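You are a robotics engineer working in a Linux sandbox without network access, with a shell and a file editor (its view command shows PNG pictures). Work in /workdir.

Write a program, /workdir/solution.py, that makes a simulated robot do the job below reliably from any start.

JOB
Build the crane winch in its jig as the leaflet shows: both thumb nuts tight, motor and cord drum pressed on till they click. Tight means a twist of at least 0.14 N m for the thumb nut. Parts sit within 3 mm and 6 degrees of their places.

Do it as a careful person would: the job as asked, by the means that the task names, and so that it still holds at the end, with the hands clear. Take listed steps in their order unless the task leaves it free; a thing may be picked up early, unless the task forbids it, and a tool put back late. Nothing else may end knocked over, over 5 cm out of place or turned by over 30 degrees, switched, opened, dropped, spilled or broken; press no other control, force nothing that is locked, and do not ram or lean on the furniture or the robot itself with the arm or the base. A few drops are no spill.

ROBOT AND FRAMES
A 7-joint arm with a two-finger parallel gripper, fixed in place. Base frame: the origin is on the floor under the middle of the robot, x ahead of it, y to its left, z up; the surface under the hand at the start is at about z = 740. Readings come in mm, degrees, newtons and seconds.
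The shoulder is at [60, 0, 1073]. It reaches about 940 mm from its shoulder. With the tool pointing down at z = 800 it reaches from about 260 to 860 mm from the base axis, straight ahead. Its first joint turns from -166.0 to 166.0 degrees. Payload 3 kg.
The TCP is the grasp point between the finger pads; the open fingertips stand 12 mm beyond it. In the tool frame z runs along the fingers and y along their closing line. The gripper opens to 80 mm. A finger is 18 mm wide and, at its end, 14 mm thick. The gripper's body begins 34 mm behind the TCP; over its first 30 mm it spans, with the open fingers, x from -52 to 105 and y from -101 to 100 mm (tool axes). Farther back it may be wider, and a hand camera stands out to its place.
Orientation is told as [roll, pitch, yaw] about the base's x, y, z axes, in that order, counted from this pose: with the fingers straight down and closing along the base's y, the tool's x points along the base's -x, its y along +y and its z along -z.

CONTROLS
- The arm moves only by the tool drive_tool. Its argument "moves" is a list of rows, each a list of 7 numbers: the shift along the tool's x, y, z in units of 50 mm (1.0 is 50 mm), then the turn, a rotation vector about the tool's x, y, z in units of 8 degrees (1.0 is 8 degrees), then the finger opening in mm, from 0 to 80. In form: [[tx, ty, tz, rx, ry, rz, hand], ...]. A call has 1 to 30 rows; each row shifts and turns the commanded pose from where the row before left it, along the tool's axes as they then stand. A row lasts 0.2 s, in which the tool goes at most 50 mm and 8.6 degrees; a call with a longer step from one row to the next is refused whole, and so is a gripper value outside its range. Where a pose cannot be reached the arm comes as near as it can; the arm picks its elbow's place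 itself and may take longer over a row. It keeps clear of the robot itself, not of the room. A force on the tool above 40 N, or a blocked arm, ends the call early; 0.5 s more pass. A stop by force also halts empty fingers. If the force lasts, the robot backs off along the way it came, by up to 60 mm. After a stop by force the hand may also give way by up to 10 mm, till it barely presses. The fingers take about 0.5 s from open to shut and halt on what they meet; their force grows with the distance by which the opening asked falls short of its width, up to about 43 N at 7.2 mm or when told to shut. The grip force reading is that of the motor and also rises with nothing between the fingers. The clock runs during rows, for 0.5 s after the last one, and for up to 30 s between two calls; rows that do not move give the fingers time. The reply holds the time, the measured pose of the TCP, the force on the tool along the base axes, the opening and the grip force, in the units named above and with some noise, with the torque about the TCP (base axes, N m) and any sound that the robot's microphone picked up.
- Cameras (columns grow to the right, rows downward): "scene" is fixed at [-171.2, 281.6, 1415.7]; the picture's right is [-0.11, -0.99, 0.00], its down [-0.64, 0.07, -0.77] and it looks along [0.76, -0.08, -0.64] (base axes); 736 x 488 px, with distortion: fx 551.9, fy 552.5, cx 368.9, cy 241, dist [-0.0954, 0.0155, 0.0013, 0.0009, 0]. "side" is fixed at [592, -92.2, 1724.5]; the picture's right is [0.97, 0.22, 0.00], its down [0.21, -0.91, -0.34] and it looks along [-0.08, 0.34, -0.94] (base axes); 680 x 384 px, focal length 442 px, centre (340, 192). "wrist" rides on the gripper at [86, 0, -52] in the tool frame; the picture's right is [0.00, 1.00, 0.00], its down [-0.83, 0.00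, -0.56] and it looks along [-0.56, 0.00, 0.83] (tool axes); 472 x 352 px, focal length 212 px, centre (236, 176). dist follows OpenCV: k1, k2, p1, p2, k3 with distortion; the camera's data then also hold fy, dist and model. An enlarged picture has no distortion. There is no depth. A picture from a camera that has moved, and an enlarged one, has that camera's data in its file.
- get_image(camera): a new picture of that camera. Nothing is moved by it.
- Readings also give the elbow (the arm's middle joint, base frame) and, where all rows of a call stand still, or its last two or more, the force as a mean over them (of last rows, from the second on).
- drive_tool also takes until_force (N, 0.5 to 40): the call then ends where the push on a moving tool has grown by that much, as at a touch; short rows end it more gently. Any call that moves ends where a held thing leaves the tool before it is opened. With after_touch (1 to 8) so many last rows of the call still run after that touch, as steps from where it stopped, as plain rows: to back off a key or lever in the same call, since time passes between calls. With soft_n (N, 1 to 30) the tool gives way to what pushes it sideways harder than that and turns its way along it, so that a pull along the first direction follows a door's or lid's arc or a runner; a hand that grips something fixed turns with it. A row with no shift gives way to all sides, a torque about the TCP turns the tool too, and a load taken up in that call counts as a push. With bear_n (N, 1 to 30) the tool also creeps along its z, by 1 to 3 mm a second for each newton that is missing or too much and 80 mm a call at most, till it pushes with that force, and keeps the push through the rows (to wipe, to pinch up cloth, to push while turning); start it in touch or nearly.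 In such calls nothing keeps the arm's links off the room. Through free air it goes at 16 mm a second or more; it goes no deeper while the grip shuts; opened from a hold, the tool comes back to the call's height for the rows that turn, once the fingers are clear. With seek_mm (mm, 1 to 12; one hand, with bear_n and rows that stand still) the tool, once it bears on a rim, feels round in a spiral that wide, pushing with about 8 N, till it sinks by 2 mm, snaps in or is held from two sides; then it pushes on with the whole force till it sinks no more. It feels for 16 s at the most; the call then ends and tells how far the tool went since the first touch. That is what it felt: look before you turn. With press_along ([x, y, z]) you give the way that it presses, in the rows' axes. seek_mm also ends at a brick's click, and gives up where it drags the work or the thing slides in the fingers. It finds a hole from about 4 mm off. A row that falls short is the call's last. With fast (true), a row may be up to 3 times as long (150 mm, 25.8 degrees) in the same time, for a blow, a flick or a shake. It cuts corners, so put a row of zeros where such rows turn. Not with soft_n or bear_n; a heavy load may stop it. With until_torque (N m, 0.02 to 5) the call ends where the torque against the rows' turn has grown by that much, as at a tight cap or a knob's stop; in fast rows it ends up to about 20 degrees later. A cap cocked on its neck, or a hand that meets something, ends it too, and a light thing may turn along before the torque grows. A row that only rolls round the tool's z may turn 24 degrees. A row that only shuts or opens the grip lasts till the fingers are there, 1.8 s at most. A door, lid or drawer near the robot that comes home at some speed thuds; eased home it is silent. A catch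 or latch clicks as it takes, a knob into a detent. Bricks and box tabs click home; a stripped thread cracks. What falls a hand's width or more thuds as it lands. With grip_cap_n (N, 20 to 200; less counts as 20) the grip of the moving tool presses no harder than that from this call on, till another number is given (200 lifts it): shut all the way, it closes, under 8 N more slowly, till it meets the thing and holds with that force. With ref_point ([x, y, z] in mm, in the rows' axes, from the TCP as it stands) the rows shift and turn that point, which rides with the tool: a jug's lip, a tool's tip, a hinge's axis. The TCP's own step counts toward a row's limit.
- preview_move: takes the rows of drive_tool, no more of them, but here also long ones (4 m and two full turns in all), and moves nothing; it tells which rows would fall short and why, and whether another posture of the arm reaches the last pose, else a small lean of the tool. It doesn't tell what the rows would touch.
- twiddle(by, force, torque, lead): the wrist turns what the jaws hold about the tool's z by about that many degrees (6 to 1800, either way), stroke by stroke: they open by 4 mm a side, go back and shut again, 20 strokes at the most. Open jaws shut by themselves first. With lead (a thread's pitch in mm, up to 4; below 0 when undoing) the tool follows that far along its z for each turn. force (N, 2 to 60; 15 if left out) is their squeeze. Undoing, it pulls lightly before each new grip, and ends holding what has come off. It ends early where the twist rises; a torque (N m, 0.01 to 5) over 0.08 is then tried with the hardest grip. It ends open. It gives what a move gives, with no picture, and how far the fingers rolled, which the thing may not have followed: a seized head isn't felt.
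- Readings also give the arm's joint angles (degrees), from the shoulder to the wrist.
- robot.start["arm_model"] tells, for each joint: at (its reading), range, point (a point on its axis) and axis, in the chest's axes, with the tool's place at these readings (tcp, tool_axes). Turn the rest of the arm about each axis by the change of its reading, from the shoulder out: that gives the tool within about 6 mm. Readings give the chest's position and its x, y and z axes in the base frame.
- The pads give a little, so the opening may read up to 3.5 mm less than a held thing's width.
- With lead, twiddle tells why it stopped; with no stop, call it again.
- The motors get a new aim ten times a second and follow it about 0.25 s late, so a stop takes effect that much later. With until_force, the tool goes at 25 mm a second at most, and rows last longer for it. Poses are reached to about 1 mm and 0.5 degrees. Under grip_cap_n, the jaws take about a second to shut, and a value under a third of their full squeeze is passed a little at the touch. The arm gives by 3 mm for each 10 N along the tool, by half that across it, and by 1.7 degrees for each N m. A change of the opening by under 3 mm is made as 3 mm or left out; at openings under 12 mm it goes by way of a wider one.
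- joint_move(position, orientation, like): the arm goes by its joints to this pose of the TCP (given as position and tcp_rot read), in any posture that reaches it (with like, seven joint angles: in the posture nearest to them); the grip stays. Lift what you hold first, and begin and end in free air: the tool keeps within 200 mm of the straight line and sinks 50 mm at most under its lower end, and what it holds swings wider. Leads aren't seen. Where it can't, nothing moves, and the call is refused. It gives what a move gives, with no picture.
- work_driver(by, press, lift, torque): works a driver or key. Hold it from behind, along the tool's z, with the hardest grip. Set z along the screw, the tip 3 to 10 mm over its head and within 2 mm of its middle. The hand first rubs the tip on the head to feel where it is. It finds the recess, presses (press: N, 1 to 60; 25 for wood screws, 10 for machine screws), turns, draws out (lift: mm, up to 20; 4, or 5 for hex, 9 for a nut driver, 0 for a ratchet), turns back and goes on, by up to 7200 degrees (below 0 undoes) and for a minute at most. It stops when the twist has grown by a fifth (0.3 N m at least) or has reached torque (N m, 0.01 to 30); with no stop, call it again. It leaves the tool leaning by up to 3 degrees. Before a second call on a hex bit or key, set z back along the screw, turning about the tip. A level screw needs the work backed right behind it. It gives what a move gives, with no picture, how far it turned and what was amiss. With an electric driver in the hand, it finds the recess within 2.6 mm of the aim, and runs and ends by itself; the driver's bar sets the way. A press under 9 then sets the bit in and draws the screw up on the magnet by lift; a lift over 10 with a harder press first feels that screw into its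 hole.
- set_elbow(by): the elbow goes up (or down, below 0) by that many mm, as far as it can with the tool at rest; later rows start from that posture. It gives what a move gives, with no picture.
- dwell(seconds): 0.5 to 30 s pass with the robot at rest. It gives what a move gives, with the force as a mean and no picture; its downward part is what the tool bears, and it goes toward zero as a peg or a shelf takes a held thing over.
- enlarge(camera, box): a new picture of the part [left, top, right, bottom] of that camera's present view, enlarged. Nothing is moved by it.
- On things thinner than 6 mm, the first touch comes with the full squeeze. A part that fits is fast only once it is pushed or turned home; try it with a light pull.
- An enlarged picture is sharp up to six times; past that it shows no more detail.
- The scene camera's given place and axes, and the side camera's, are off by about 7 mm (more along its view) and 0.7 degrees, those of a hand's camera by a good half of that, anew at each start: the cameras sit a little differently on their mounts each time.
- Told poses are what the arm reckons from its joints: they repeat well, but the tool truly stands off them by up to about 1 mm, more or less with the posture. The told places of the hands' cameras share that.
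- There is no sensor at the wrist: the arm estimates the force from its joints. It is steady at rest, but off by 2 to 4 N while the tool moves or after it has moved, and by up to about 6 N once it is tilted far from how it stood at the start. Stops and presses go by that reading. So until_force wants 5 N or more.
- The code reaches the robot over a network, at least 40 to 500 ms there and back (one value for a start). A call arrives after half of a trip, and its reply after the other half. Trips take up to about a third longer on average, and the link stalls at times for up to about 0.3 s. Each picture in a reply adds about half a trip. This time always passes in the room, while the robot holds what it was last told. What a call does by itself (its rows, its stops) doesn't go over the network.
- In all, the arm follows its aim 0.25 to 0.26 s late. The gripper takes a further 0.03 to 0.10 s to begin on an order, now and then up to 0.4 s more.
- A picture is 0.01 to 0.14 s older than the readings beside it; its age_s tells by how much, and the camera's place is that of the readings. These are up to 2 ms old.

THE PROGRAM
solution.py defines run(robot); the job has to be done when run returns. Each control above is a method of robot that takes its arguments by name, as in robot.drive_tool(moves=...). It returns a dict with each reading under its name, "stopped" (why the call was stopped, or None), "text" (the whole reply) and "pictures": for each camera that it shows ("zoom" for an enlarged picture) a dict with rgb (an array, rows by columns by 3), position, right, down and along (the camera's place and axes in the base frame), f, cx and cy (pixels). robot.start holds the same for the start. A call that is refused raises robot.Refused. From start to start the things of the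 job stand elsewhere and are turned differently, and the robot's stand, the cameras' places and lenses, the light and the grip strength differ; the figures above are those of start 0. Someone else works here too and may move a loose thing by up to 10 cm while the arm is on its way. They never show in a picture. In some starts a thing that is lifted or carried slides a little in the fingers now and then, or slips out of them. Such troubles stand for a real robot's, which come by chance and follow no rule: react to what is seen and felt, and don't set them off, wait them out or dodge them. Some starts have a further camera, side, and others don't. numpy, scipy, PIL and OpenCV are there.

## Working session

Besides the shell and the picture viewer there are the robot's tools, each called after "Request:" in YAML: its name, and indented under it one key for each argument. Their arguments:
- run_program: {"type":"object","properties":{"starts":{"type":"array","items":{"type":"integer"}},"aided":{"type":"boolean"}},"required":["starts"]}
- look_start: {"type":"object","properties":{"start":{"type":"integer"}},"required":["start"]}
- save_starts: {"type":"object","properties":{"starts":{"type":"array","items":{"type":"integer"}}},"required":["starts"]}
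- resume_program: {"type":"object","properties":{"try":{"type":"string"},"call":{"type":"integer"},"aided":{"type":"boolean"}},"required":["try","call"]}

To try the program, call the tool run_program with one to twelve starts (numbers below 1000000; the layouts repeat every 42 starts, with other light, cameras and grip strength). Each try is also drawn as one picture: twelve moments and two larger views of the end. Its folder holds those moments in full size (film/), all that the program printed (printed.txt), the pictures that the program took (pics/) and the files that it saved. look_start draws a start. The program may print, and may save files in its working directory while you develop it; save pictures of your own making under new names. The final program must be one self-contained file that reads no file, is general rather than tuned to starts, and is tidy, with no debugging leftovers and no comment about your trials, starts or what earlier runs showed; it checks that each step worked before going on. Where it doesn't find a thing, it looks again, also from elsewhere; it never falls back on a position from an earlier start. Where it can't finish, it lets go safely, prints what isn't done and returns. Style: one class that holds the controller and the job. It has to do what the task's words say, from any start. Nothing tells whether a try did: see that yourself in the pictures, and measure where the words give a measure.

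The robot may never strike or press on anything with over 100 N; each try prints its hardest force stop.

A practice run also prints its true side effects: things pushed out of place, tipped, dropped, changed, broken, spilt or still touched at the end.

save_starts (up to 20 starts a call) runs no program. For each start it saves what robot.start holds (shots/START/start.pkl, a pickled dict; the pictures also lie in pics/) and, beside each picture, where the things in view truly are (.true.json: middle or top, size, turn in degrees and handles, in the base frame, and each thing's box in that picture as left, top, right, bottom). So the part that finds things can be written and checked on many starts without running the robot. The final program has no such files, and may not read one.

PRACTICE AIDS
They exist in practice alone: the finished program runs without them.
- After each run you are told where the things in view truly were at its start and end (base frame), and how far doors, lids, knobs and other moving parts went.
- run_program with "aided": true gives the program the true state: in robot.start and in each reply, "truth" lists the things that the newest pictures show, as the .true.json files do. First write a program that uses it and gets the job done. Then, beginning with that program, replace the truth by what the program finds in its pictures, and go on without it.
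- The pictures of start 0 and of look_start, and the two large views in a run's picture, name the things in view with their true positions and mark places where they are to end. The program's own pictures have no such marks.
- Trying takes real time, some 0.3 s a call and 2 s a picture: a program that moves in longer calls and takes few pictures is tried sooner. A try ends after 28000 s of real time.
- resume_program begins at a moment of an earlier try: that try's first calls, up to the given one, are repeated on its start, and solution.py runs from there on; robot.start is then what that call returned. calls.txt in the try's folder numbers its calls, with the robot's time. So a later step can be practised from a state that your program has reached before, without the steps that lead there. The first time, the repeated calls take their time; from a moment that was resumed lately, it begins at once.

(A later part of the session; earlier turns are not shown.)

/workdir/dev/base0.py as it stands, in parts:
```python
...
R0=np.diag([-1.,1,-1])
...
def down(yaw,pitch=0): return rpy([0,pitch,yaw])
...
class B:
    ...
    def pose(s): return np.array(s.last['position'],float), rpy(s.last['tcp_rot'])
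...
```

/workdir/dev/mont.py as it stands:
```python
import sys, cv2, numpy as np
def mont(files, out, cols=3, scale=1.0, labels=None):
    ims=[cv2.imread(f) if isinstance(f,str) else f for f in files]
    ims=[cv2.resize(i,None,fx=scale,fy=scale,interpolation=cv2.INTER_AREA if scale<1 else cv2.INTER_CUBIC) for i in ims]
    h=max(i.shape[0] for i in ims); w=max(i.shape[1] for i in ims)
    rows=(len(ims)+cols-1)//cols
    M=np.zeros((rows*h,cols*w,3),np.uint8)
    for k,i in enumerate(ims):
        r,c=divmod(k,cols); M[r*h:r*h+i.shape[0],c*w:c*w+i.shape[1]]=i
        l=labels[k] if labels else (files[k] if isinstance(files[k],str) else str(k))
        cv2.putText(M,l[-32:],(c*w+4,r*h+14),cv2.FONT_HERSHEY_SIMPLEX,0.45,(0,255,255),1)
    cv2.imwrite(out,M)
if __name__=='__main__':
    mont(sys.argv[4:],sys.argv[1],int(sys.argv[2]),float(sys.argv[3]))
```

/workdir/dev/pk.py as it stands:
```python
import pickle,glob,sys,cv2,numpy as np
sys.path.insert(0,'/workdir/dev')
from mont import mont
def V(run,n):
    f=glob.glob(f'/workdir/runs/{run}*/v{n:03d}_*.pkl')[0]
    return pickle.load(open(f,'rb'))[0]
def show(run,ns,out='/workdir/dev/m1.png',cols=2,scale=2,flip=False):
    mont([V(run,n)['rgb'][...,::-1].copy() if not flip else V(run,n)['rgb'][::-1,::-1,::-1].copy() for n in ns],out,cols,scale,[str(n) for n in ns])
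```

Request:
run_program:
  starts: [7]

```text
start 7: the program ran to its end; ended at 48 s after 44 calls; force stops 0; side effects: none; picture: runs/005_start7/film.png
truly, at the start (base frame, mm): winch case middle [85.0, 537.0, 763.0], turned -27.0 degrees; long shaft middle [493.0, 589.0, 775.0], turned -168.0 degrees; short shaft middle [537.0, 598.0, 763.0], turned -168.0 degrees; short shaft middle [581.0, 608.0, 763.0], turned -168.0 degrees; red gear middle [577.0, 556.0, 756.0], turned -168.0 degrees; green gear middle [641.0, 569.0, 756.0], turned -168.0 degrees; white gear middle [514.0, 542.0, 756.0], turned -168.0 degrees; bridge plate middle [91.0, 356.0, 746.0], turned 17.0 degrees; spacer middle [261.0, 286.0, 744.0], turned 25.0 degrees; thumb nut middle [397.0, 415.0, 747.0], turned -114.0 degrees; thumb nut middle [387.0, 294.0, 747.0], turned -129.0 degrees; winch motor middle [634.0, 616.0, 766.0], turned 12.0 degrees; cord drum middle [303.0, 378.0, 752.0], turned -99.0 degrees; centre column middle [-200.0, 517.0, 801.0], turned 0.0 degrees; top knob middle [-215.0, 362.0, 755.0], turned 0.0 degrees; collar middle [-205.0, 432.0, 744.0], turned 180.0 degrees
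truly, at the end (base frame, mm): winch case middle [85.0, 537.0, 763.0], turned -27.0 degrees; long shaft middle [493.0, 589.0, 775.0], turned -168.0 degrees; short shaft middle [537.0, 598.0, 763.0], turned -168.0 degrees; short shaft middle [581.0, 608.0, 763.0], turned -168.0 degrees; red gear middle [577.0, 556.0, 756.0], turned -168.0 degrees; green gear middle [641.0, 569.0, 756.0], turned -168.0 degrees; white gear middle [514.0, 542.0, 756.0], turned -168.0 degrees; bridge plate middle [91.0, 356.0, 746.0], turned 17.0 degrees; spacer middle [261.0, 286.0, 744.0], turned 25.0 degrees; thumb nut middle [397.0, 415.0, 747.0], turned -114.0 degrees; thumb nut middle [387.0, 294.0, 747.0], turned -129.0 degrees; winch motor middle [634.0, 616.0, 766.0], turned 12.0 degrees; cord drum middle [303.0, 378.0, 752.0], turned -99.0 degrees; gear stand middle [573.0, 575.0, 749.0], turned 12.0 degrees; leaflet middle [219.0, 773.0, 873.0], turned -1.0 degrees
9  0.1 ] rot [-0.2  -0.04 -0.2 ] None [-0.3, -0.9, 0.6] [47.5, 50.7, 2.1, 76.9, -2.2, 52.6, -51.7] []
go [537. 598. 900.] err [1.1 0.9 0.4] rot [ 0.12 -0.08  0.5 ] None [-0.3, -0.9, 1.4] [39.2, 52.9, 19.5, 65.3, -17.2, 64.4, -133.7] []
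go [577.8 606.7 833. ] err [-1.71 -0.87 -0.1 ] rot [-0.04  0.2  -0.2 ] None [1.5, -0.4, -0.7] [41.4, 68.7, 17.8, 45.8, -17.8, 67.6, -136.8] []
go [450. 450. 900.] err [ 0.2  0.4 -0.4] rot [ 0.24 -0.21 -0.3 ] None [0.0, -0.3, 0.1] [40.8, 21.2, 8.6, 117.4, -4.7, 41.4, -67.4] []
go [350. 350. 900.] err [ 0.2 -0.1  0.4] rot [-0.28  0.14 -0.1 ] None [-0.7, -1.0, 1.2] [47.1, 1.6, 3.3, 145.8, -0.3, 33.0, 5.7] []
go [350. 350. 900.] err [0.3 0.  0.5] rot [ 0.03 -0.09 -0.1 ] None [-0.4, -0.4, -0.1] [47.1, 1.5, 3.3, 146.0, -0.3, 32.5, 30.7] []
go [350. 350. 900.] err [ 0.3  0.2 -0.6] rot [ 0.03 -0.09  0.2 ] None [0.4, -0.6, 0.7] [47.1, 1.6, 3.3, 146.0, -0.3, 32.3, 30.5] []
go [350. 350. 900.] err [-0.1  0.1  0.5] rot [-0.03  0.09  0.3 ] None [0.0, -1.3, -0.4] [44.0, 1.5, 6.3, 145.9, -0.3, 32.7, -59.8] []
go [350. 350. 900.] err [-0.1  0.1  0.5] rot [-0.03  0.09 -0.4 ] None [0.1, -0.8, -0.2] [44.0, 1.5, 6.3, 145.9, -0.3, 32.7, -59.0] []
t: 40.0
position: [349.9, 350.1, 900.5]
tcp_rot: [0.1, 0.0, 109.6]
force: [0.1, -0.8, -0.2]
torque: [0.17, 0.09, 0.31]
width: 80.0
gripper_force: 0.0
joint angles: [44.0, 1.5, 6.3, 145.9, -0.3, 32.7, -59.0]
elbow: [118.8, 68.9, 1386.9]
joints allow a turn about the tool's z of: [170.0, -150.0]
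chest position: [-0.1, -0.1, 1072.9]
chest axes: [[1.0, 0.0, 0.0], [0.0, 1.0, 0.0], [0.0, 0.0, 1.0]]
go [350. 350. 900.] err [0.4 0.  0.7] rot [ 0.16 -0.15 -0.1 ] None [0.5, -0.2, -0.1] [44.2, 1.4, 6.1, 146.1, -0.3, 32.3, 30.6] []
go [350. 350. 900.] err [-1.   0.1 -0.5] rot [-0.2   0.25  0.1 ] None [-0.9, -0.2, 0.1] [44.2, 1.6, 6.2, 145.9, -0.2, 32.9, 30.4] []
go [350. 350. 900.] err [ 0.8 -0.3 -0.4] rot [ 0.03 -0.09  0.2 ] None [-0.5, -1.3, 0.4] [41.2, 1.6, 9.0, 146.0, -0.5, 32.4, -59.6] []
go [350. 350. 900.] err [ 0.1  0.9 -0.1] rot [ 0.03 -0.09  0.  ] None [-0.3, -1.2, 0.7] [41.3, 1.6, 9.1, 146.0, -0.5, 32.4, -59.2] []
t: 48.1
position: [350.1, 350.9, 899.9]
tcp_rot: [-0.1, 0.0, 110.0]
force: [-0.3, -1.2, 0.7]
torque: [0.3, -0.13, 0.05]
width: 0.0
gripper_force: 30.4
joint angles: [41.3, 1.6, 9.1, 146.0, -0.5, 32.4, -59.2]
elbow: [119.1, 69.0, 1386.9]
joints allow a turn about the tool's z of: [170.0, -150.0]
chest position: [-0.1, -0.1, 1072.9]
chest axes: [[1.0, 0.0, 0.0], [0.0, 1.0, 0.0], [0.0, 0.0, 1.0]]
```

```bash
cd /workdir; python3 -c "
import sys; sys.path.insert(0,'dev')
from pk import *
show('005',[1,2,3,4,5,6,7,8,9,10,11,12,13,14,15,20],cols=4,scale=1,flip=True); show('005',[16,17,18,19],'dev/m2.png',cols=2,scale=1)"
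```

```text
(no output)
```

View /workdir/dev/m1.png

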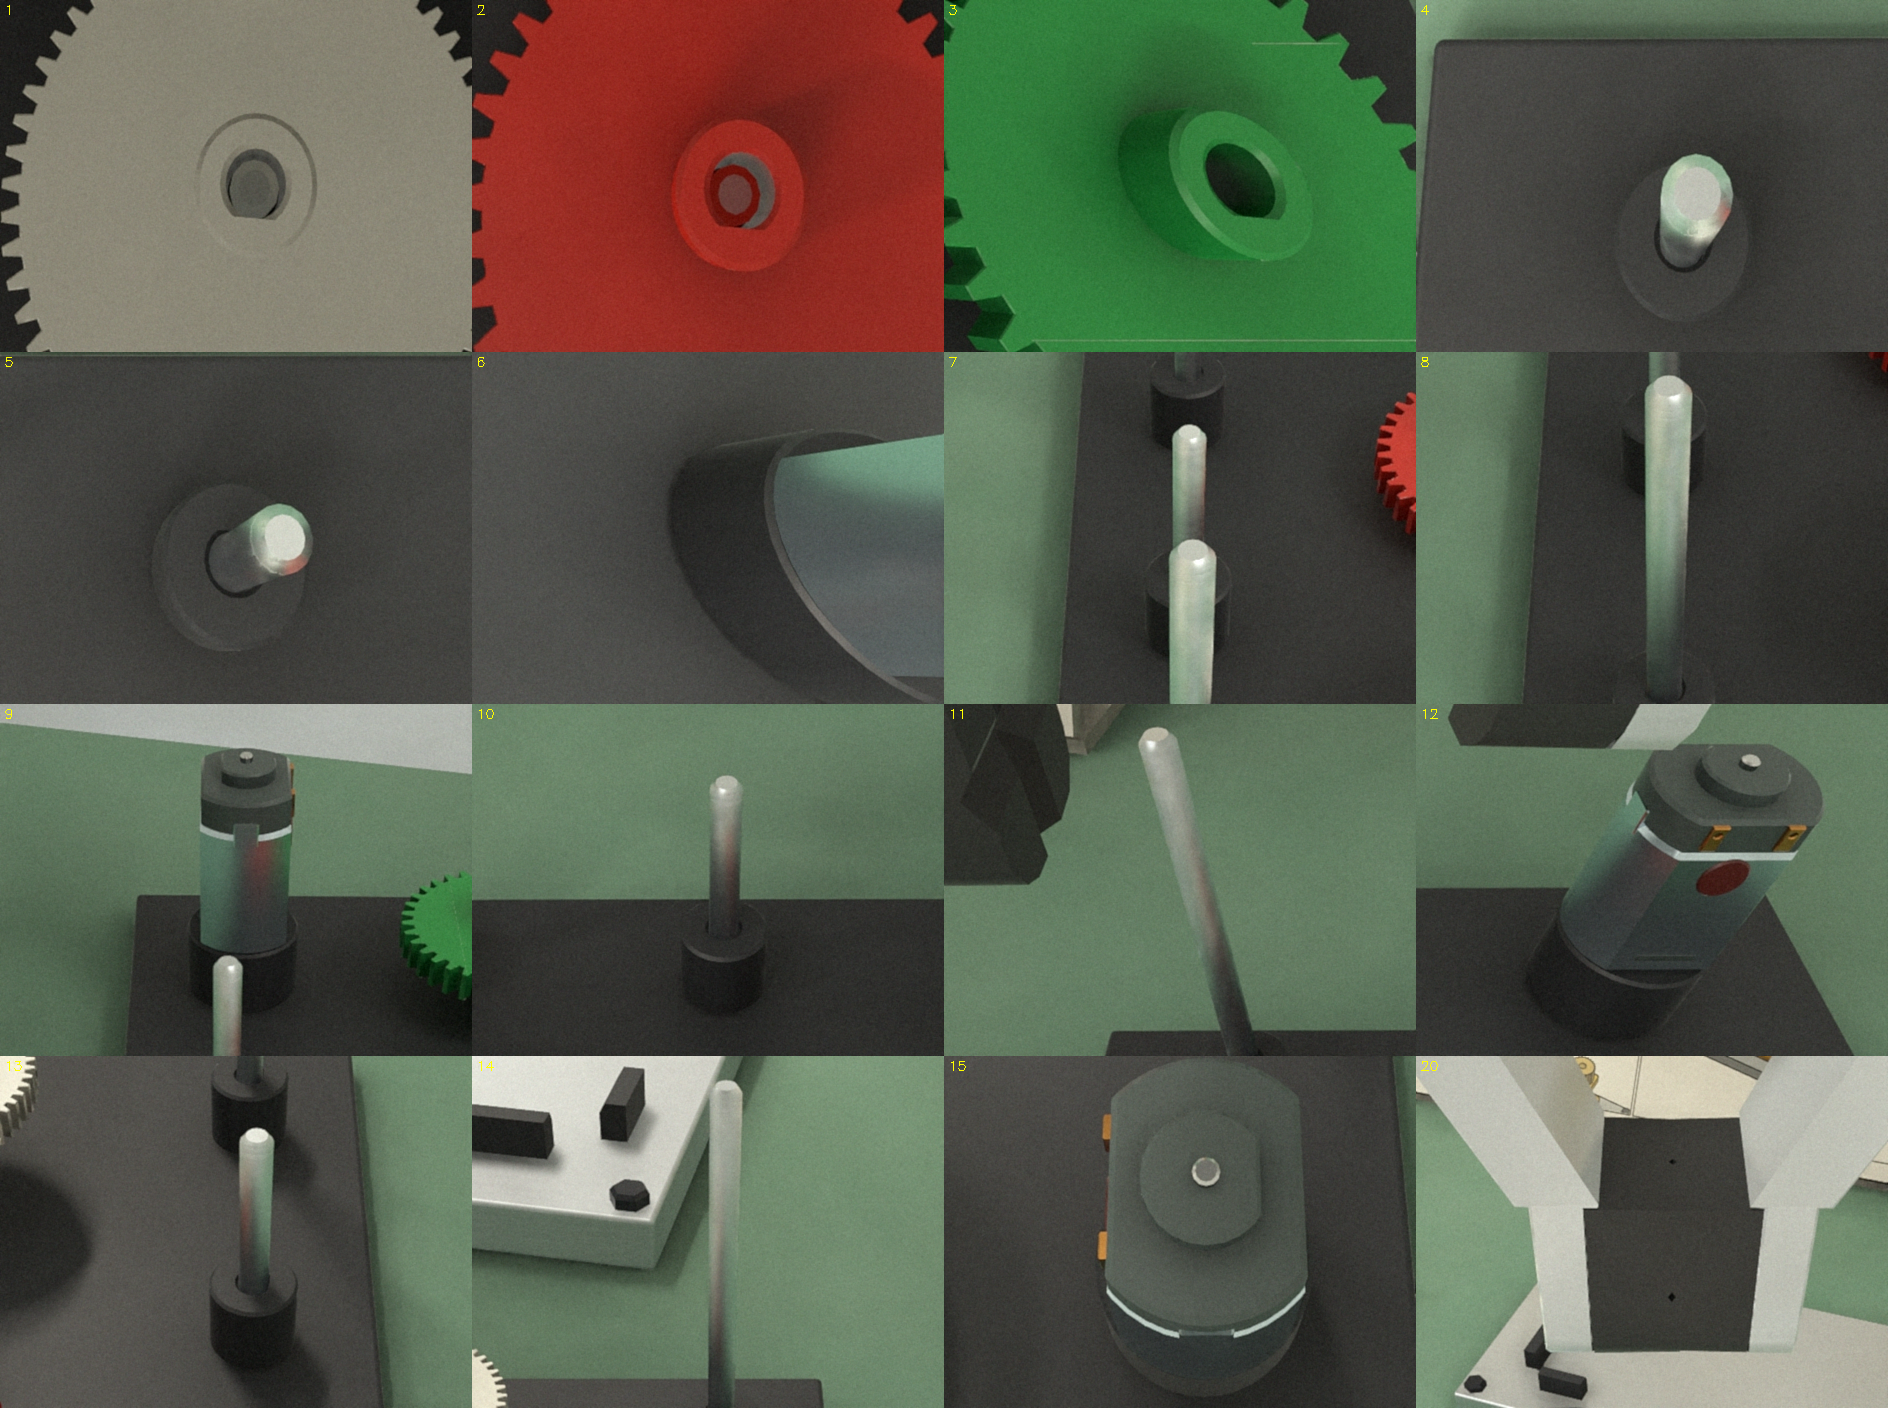

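View /workdir/dev/m2.png

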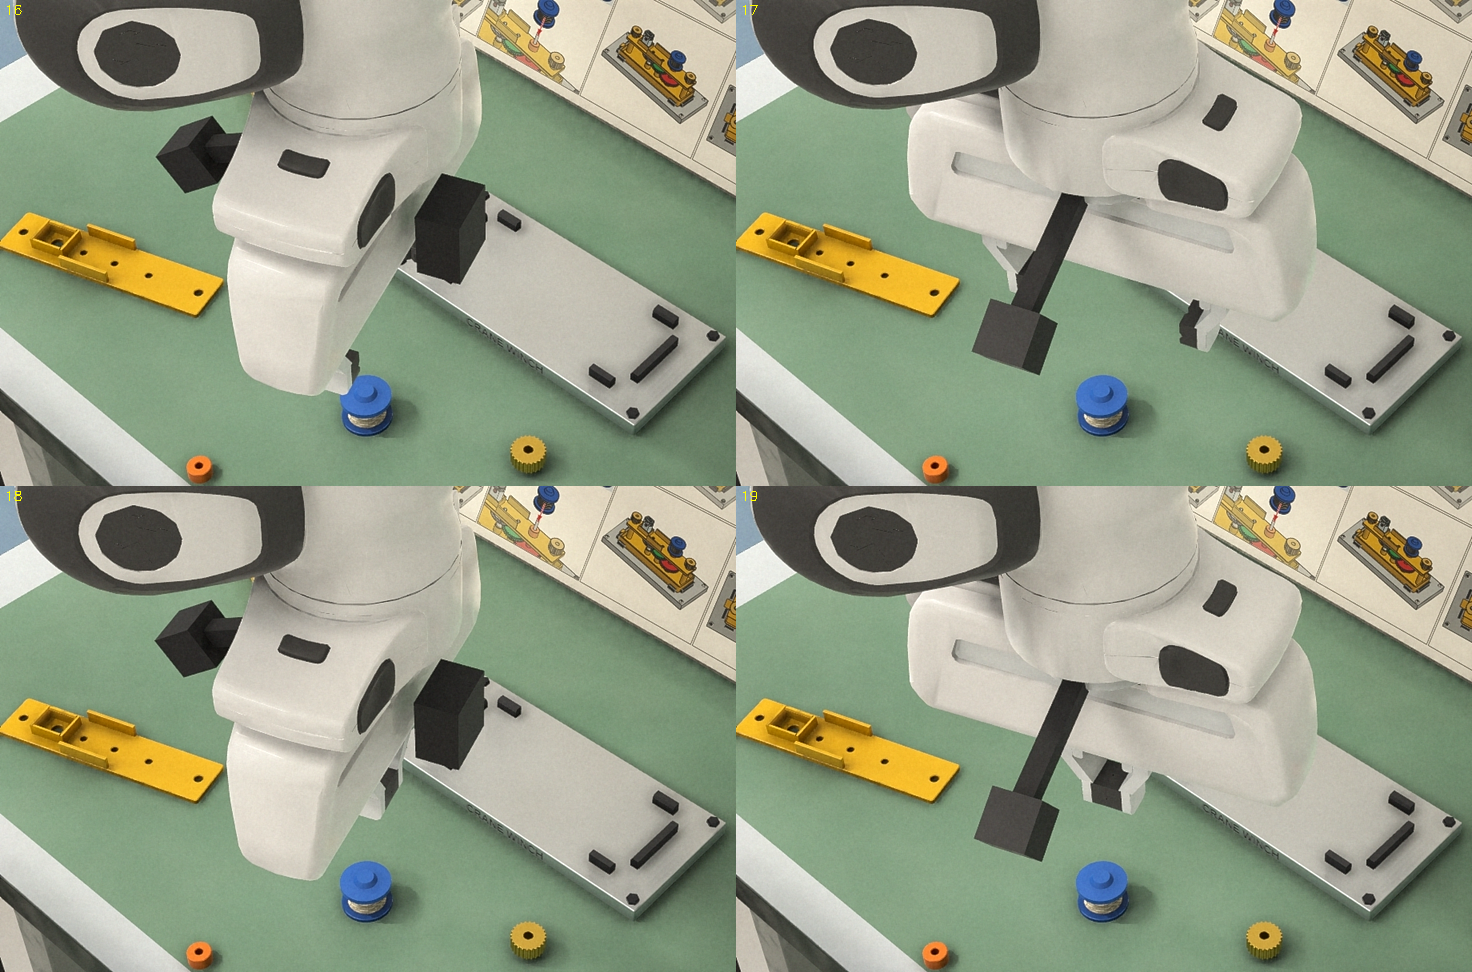

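```bash
cd /workdir; cat dev/base0.py > solution.py; cat >> solution.py <<'EOF'
def run(robot):
    b=B(robot)
    p,R=b.pose(); st={'p':p,'R':R}
    def mv(tp,tR,pad=0,step=40,tag='',**kw):
        tp=np.array(tp,float)
        keep=b.last; b.last={'position':st['p'],'tcp_rot':Rot.from_matrix(st['R']@R0).as_euler('xyz',degrees=True)}
        rows=b.rows(tp,tR,step)+[[0,0,0,0,0,0,80]]*pad
        b.last=robot.drive_tool(moves=rows,**kw); st['p'],st['R']=tp,tR
        rep(tag)
    def rep(tag):
        q,Rq=b.pose()
        print(tag,b.last['t'],np.round(st['p'],1),'e',np.round(q-st['p'],1),np.round(np.degrees(Rot.from_matrix(Rq@st['R'].T).as_rotvec()),1),b.last['force'])
    R=down(90); P=np.array([330,500,850.])
    mv(P,R,tag='far')
    for i in range(2):
        b.last=robot.dwell(seconds=1); rep('dwell')
    mv(P,R,tag='zero')
    for ax in range(3):
        for i in range(6):
            P=P+np.eye(3)[ax]*0.3; mv(P,R,tag=f'+{ax}')
        for i in range(6):
            P=P-np.eye(3)[ax]*0.3; mv(P,R,tag=f'-{ax}')
    for i in range(3):
        mv(P+[0,0,30],R,tag='up'); mv(P,R,tag='down')
    for i in range(2):
        mv(P+[0,0,30],R,tag='up'); mv(P,R,tag='slowdown',step=3)
    for i in range(2):
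        mv(P+[30,0,0],R,tag='x'); mv(P,R,tag='back',pad=5)
    mv(P+[0,0,30],R,tag='up'); mv(P,R,tag='untilforce',until_force=6,step=5)
EOF
```

```text
(no output)
```

Request:
run_program:
  starts: [7]
  aided: true

```text
start 7: the program ran to its end; ended at 57 s after 56 calls; force stops 0; side effects: none; picture: runs/006_start7/film.png
truly, at the start (base frame, mm): winch case middle [85.0, 537.0, 763.0], turned -27.0 degrees; long shaft middle [493.0, 589.0, 775.0], turned -168.0 degrees; short shaft middle [537.0, 598.0, 763.0], turned -168.0 degrees; short shaft middle [581.0, 608.0, 763.0], turned -168.0 degrees; red gear middle [577.0, 556.0, 756.0], turned -168.0 degrees; green gear middle [641.0, 569.0, 756.0], turned -168.0 degrees; white gear middle [514.0, 542.0, 756.0], turned -168.0 degrees; bridge plate middle [91.0, 356.0, 746.0], turned 17.0 degrees; spacer middle [261.0, 286.0, 744.0], turned 25.0 degrees; thumb nut middle [397.0, 415.0, 747.0], turned -114.0 degrees; thumb nut middle [387.0, 294.0, 747.0], turned -129.0 degrees; winch motor middle [634.0, 616.0, 766.0], turned 12.0 degrees; cord drum middle [303.0, 378.0, 752.0], turned -99.0 degrees; centre column middle [-200.0, 517.0, 801.0], turned 0.0 degrees; top knob middle [-215.0, 362.0, 755.0], turned 0.0 degrees; collar middle [-205.0, 432.0, 744.0], turned 180.0 degrees
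truly, at the end (base frame, mm): winch case middle [85.0, 537.0, 763.0], turned -27.0 degrees; long shaft middle [493.0, 589.0, 775.0], turned -168.0 degrees; short shaft middle [537.0, 598.0, 763.0], turned -168.0 degrees; short shaft middle [581.0, 608.0, 763.0], turned -168.0 degrees; red gear middle [577.0, 556.0, 756.0], turned -168.0 degrees; green gear middle [641.0, 569.0, 756.0], turned -168.0 degrees; white gear middle [514.0, 542.0, 756.0], turned -168.0 degrees; bridge plate middle [91.0, 356.0, 746.0], turned 17.0 degrees; spacer middle [261.0, 286.0, 744.0], turned 25.0 degrees; thumb nut middle [397.0, 415.0, 747.0], turned -114.0 degrees; thumb nut middle [387.0, 294.0, 747.0], turned -129.0 degrees; winch motor middle [634.0, 616.0, 766.0], turned 12.0 degrees; cord drum middle [303.0, 378.0, 752.0], turned -99.0 degrees; gear stand middle [573.0, 575.0, 749.0], turned 12.0 degrees; leaflet middle [219.0, 773.0, 873.0], turned -1.0 degrees
.1, 0.4, 0.4]
-1 24.8 [330.  500.6 850. ] e [-0.2  0.7 -0.5] [-0.2 -0.1 -0.1] [0.0, 0.4, 0.4]
-1 25.6 [330.  500.3 850. ] e [-0.9  0.6 -0.6] [-0.2 -0.1 -0.1] [0.6, 0.1, 0.5]
-1 26.4 [330. 500. 850.] e [-0.6  1.1 -0.7] [-0.2 -0.1 -0.1] [0.7, -0.3, 0.5]
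+2 27.2 [330.  500.  850.3] e [-0.6  1.1 -1. ] [-0.2 -0.1 -0.1] [0.6, -0.3, 0.5]
+2 28.1 [330.  500.  850.6] e [-0.5  0.7 -0.2] [-0.2 -0.1 -0.1] [0.1, -0.1, 0.2]
+2 28.9 [330.  500.  850.9] e [-0.5  0.7 -0.6] [-0.2 -0.1 -0.1] [0.1, -0.1, 0.2]
+2 29.7 [330.  500.  851.2] e [-0.5  0.8 -0.9] [-0.2 -0.1 -0.1] [0.2, 0.0, 0.2]
+2 30.5 [330.  500.  851.5] e [-0.5  0.8 -1.2] [-0.2 -0.1 -0.1] [0.2, -0.1, 0.2]
+2 31.3 [330.  500.  851.8] e [-0.3  0.8 -0.5] [-0.2 -0.1 -0.1] [0.4, 0.1, 1.3]
-2 32.1 [330.  500.  851.5] e [-0.3  0.8 -0.2] [-0.2 -0.1 -0.1] [0.4, 0.1, 1.4]
-2 32.9 [330.  500.  851.2] e [-0.4  0.8 -0.9] [-0.2 -0.1 -0.1] [0.9, -0.1, 0.9]
-2 33.7 [330.  500.  850.9] e [-0.4  0.7 -0.5] [-0.2 -0.1 -0.1] [0.9, -0.2, 0.9]
-2 34.5 [330.  500.  850.6] e [-0.4  0.7 -0.2] [-0.2 -0.1 -0.1] [0.9, -0.2, 0.9]
-2 35.3 [330.  500.  850.3] e [-0.4  0.7  0.1] [-0.2 -0.1 -0.1] [0.9, -0.1, 1.0]
-2 36.1 [330. 500. 850.] e [-0.5  0.9 -0.8] [-0.2 -0.1 -0.1] [0.4, -0.4, 0.3]
up 37.0 [330. 500. 880.] e [-0.3  0.6 -0.3] [-0.2 -0.1 -0.1] [1.0, -0.5, 1.0]
down 37.8 [330. 500. 850.] e [ 0.2  0.8 -0.2] [-0.2 -0.1 -0.1] [-0.2, -1.2, 1.3]
up 38.6 [330. 500. 880.] e [-0.7 -0.1 -1.1] [-0.2 -0.1 -0.1] [0.3, -1.8, 0.2]
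down 39.5 [330. 500. 850.] e [-0.6  0.5 -0.2] [-0.2 -0.1 -0.1] [-0.1, -0.7, 0.0]
up 40.2 [330. 500. 880.] e [-0.7 -0.2 -0.4] [-0.2 -0.1 -0.1] [0.9, -1.6, 0.4]
down 41.2 [330. 500. 850.] e [-0.7  0.2 -0.8] [-0.2 -0.1 -0.1] [0.0, -1.3, 0.5]
up 42.0 [330. 500. 880.] e [-0.4 -0.2 -0.8] [-0.2 -0.1 -0.1] [0.5, 0.1, 0.7]
slowdown 44.6 [330. 500. 850.] e [-0.6  0.4 -0.6] [-0.2 -0.1 -0.1] [2.0, -0.8, 0.2]
up 45.4 [330. 500. 880.] e [-0.2  0.4 -0.4] [-0.2 -0.1 -0.1] [0.6, -0.2, -0.2]
slowdown 48.0 [330. 500. 850.] e [ 0.2  0.5 -0.4] [-0.2 -0.1 -0.1] [0.3, -0.3, 1.2]
x 49.5 [360. 500. 850.] e [-1.2  1.  -0.5] [-0.2 -0.1 -0.1] [-0.3, -1.0, -0.7]
back 52.1 [330. 500. 850.] e [-0.4  0.6 -0.8] [-0.2 -0.1 -0.1] [1.1, -0.5, 1.4]
x 52.9 [360. 500. 850.] e [-0.8  0.2 -0.5] [-0.2  0.   0. ] [0.3, -0.7, -0.8]
back 54.7 [330. 500. 850.] e [-0.2  0.2 -0.5] [-0.2 -0.1 -0.1] [0.0, -1.0, 0.9]
up 55.5 [330. 500. 880.] e [ 0.1  0.1 -0.6] [-0.2 -0.1 -0.1] [-0.3, -0.2, 0.5]
untilforce 57.3 [330. 500. 850.] e [-0.4  0.2 -0.4] [-0.2 -0.1 -0.1] [0.1, -0.2, 0.8]
```

```bash
cd /workdir; head -42 runs/006_start7/printed.txt
```

```text
far 3.0 [330. 500. 850.] e [ 0.   0.8 -0.1] [-0.3 -0.   0.3] [-0.5, -1.0, 0.5]
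dwell 4.6 [330. 500. 850.] e [-0.3  0.6 -0.6] [-0.2 -0.1 -0.1] [-0.5, -0.8, -0.2]
dwell 6.2 [330. 500. 850.] e [-0.3  0.5 -0.6] [-0.2 -0.1 -0.1] [-0.5, -0.8, -0.3]
zero 7.0 [330. 500. 850.] e [-0.3  0.5 -0.6] [-0.2 -0.1 -0.1] [-0.5, -0.7, -0.2]
+0 7.8 [330.3 500.  850. ] e [-0.6  0.5 -0.6] [-0.2 -0.1 -0.1] [-0.6, -0.8, -0.2]
+0 8.6 [330.6 500.  850. ] e [-0.9  0.6 -0.6] [-0.2 -0.1 -0.1] [-0.5, -0.7, -0.2]
+0 9.4 [330.9 500.  850. ] e [ 0.3  0.5 -0.9] [-0.2 -0.1 -0.1] [0.2, -0.6, 0.5]
+0 10.2 [331.2 500.  850. ] e [-0.1  0.5 -0.9] [-0.2 -0.1 -0.1] [0.3, -0.7, 0.5]
+0 11.0 [331.5 500.  850. ] e [-0.4  0.5 -0.9] [-0.2 -0.1 -0.1] [0.3, -0.6, 0.6]
+0 11.8 [331.8 500.  850. ] e [-0.7  0.5 -0.9] [-0.2 -0.1 -0.1] [0.3, -0.7, 0.5]
-0 12.6 [331.5 500.  850. ] e [-0.4  0.5 -0.9] [-0.2 -0.1 -0.1] [0.3, -0.7, 0.5]
-0 13.4 [331.2 500.  850. ] e [-0.1  0.5 -0.9] [-0.2 -0.1 -0.1] [0.4, -0.7, 0.4]
-0 14.2 [330.9 500.  850. ] e [ 0.2  0.5 -0.9] [-0.2 -0.1 -0.1] [0.3, -0.7, 0.4]
-0 15.0 [330.6 500.  850. ] e [ 0.5  0.5 -0.9] [-0.2 -0.1 -0.1] [0.4, -0.7, 0.5]
-0 15.8 [330.3 500.  850. ] e [-0.8  0.5 -0.7] [-0.2 -0.1 -0.1] [1.7, -1.1, 1.1]
-0 16.6 [330. 500. 850.] e [-0.4  0.5 -0.6] [-0.2 -0.1 -0.1] [1.7, -1.2, 1.2]
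+1 17.4 [330.  500.3 850. ] e [-0.4  0.2 -0.6] [-0.2 -0.1 -0.1] [1.6, -1.1, 1.1]
+1 18.1 [330.  500.6 850. ] e [-0.4 -0.1 -0.6] [-0.2 -0.1 -0.1] [1.6, -1.2, 1.1]
+1 18.9 [330.  500.9 850. ] e [-0.2  0.6 -0.6] [-0.2 -0.1 -0.1] [0.6, -1.1, 0.7]
+1 19.8 [330.  501.2 850. ] e [ 0.   0.2 -0.5] [-0.2 -0.1 -0.1] [0.6, -0.9, 0.8]
+1 20.6 [330.  501.5 850. ] e [ 0.  -0.1 -0.5] [-0.2 -0.1 -0.1] [0.6, -1.0, 0.8]
+1 21.3 [330.  501.8 850. ] e [-0.9  0.5 -0.4] [-0.2 -0.1 -0.1] [0.2, -0.6, 0.4]
-1 22.4 [330.  501.5 850. ] e [-0.9  0.8 -0.4] [-0.2 -0.1 -0.1] [0.2, -0.6, 0.4]
-1 23.1 [330.  501.2 850. ] e [-0.1 -0.  -0.6] [-0.2 -0.1 -0.1] [0.1, 0.4, 0.5]
-1 24.0 [330.  500.9 850. ] e [-0.2  0.4 -0.5] [-0.2 -0.1 -0.1] [0.1, 0.4, 0.4]
-1 24.8 [330.  500.6 850. ] e [-0.2  0.7 -0.5] [-0.2 -0.1 -0.1] [0.0, 0.4, 0.4]
-1 25.6 [330.  500.3 850. ] e [-0.9  0.6 -0.6] [-0.2 -0.1 -0.1] [0.6, 0.1, 0.5]
-1 26.4 [330. 500. 850.] e [-0.6  1.1 -0.7] [-0.2 -0.1 -0.1] [0.7, -0.3, 0.5]
+2 27.2 [330.  500.  850.3] e [-0.6  1.1 -1. ] [-0.2 -0.1 -0.1] [0.6, -0.3, 0.5]
+2 28.1 [330.  500.  850.6] e [-0.5  0.7 -0.2] [-0.2 -0.1 -0.1] [0.1, -0.1, 0.2]
+2 28.9 [330.  500.  850.9] e [-0.5  0.7 -0.6] [-0.2 -0.1 -0.1] [0.1, -0.1, 0.2]
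+2 29.7 [330.  500.  851.2] e [-0.5  0.8 -0.9] [-0.2 -0.1 -0.1] [0.2, 0.0, 0.2]
+2 30.5 [330.  500.  851.5] e [-0.5  0.8 -1.2] [-0.2 -0.1 -0.1] [0.2, -0.1, 0.2]
+2 31.3 [330.  500.  851.8] e [-0.3  0.8 -0.5] [-0.2 -0.1 -0.1] [0.4, 0.1, 1.3]
-2 32.1 [330.  500.  851.5] e [-0.3  0.8 -0.2] [-0.2 -0.1 -0.1] [0.4, 0.1, 1.4]
-2 32.9 [330.  500.  851.2] e [-0.4  0.8 -0.9] [-0.2 -0.1 -0.1] [0.9, -0.1, 0.9]
-2 33.7 [330.  500.  850.9] e [-0.4  0.7 -0.5] [-0.2 -0.1 -0.1] [0.9, -0.2, 0.9]
-2 34.5 [330.  500.  850.6] e [-0.4  0.7 -0.2] [-0.2 -0.1 -0.1] [0.9, -0.2, 0.9]
-2 35.3 [330.  500.  850.3] e [-0.4  0.7  0.1] [-0.2 -0.1 -0.1] [0.9, -0.1, 1.0]
-2 36.1 [330. 500. 850.] e [-0.5  0.9 -0.8] [-0.2 -0.1 -0.1] [0.4, -0.4, 0.3]
up 37.0 [330. 500. 880.] e [-0.3  0.6 -0.3] [-0.2 -0.1 -0.1] [1.0, -0.5, 1.0]
down 37.8 [330. 500. 850.] e [ 0.2  0.8 -0.2] [-0.2 -0.1 -0.1] [-0.2, -1.2, 1.3]
```

```bash
cd /workdir
cat > dev/rect.py <<'EOF'
import numpy as np,cv2
def rect(c,ctr,yaw,z,w,h,s,grid=10):
    a=np.radians(yaw); ex=np.array([np.cos(a),np.sin(a),0]); ey=np.array([-np.sin(a),np.cos(a),0])
    u,v=np.meshgrid((np.arange(int(w*s))/s-w/2),(h/2-np.arange(int(h*s))/s))
    P=np.array([ctr[0],ctr[1],z])+u[...,None]*ex+v[...,None]*ey-c['position']
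    Z=P@c['along']; U=c['cx']+c['f']*(P@c['right'])/Z; Vv=c['cy']+c['f']*(P@c['down'])/Z
    im=cv2.remap(c['rgb'][...,::-1].copy(),U.astype('f4'),Vv.astype('f4'),cv2.INTER_CUBIC)
    for x in range(-int(w/2/grid)*grid,int(w/2)+1,grid):
        X=int((x+w/2)*s); im[::4,min(X,im.shape[1]-1)]=(255,255,0); cv2.putText(im,str(x),(X-10,12),0,0.35,(255,255,255),1)
    for y in range(-int(h/2/grid)*grid,int(h/2)+1,grid):
        Y=int((h/2-y)*s); im[min(Y,im.shape[0]-1),::4]=(255,255,0); cv2.putText(im,str(y),(2,Y+4),0,0.35,(255,255,255),1)
    return im
EOF
python3 - <<'EOF'
import sys; sys.path.insert(0,'/workdir/dev')
from pk import *; from rect import rect
mont([rect(V('004',9),[327,525],0,752,230,110,4),rect(V('004',6),[85+4.45,537-2.3],-27,754,230,110,4),rect(V('004',1),[91,356],17,743,230,110,4),rect(V('004',19),[573,575],12,746,230,110,4)],'dev/m1.png',2,1)
EOF
```

```text
(no output)
```

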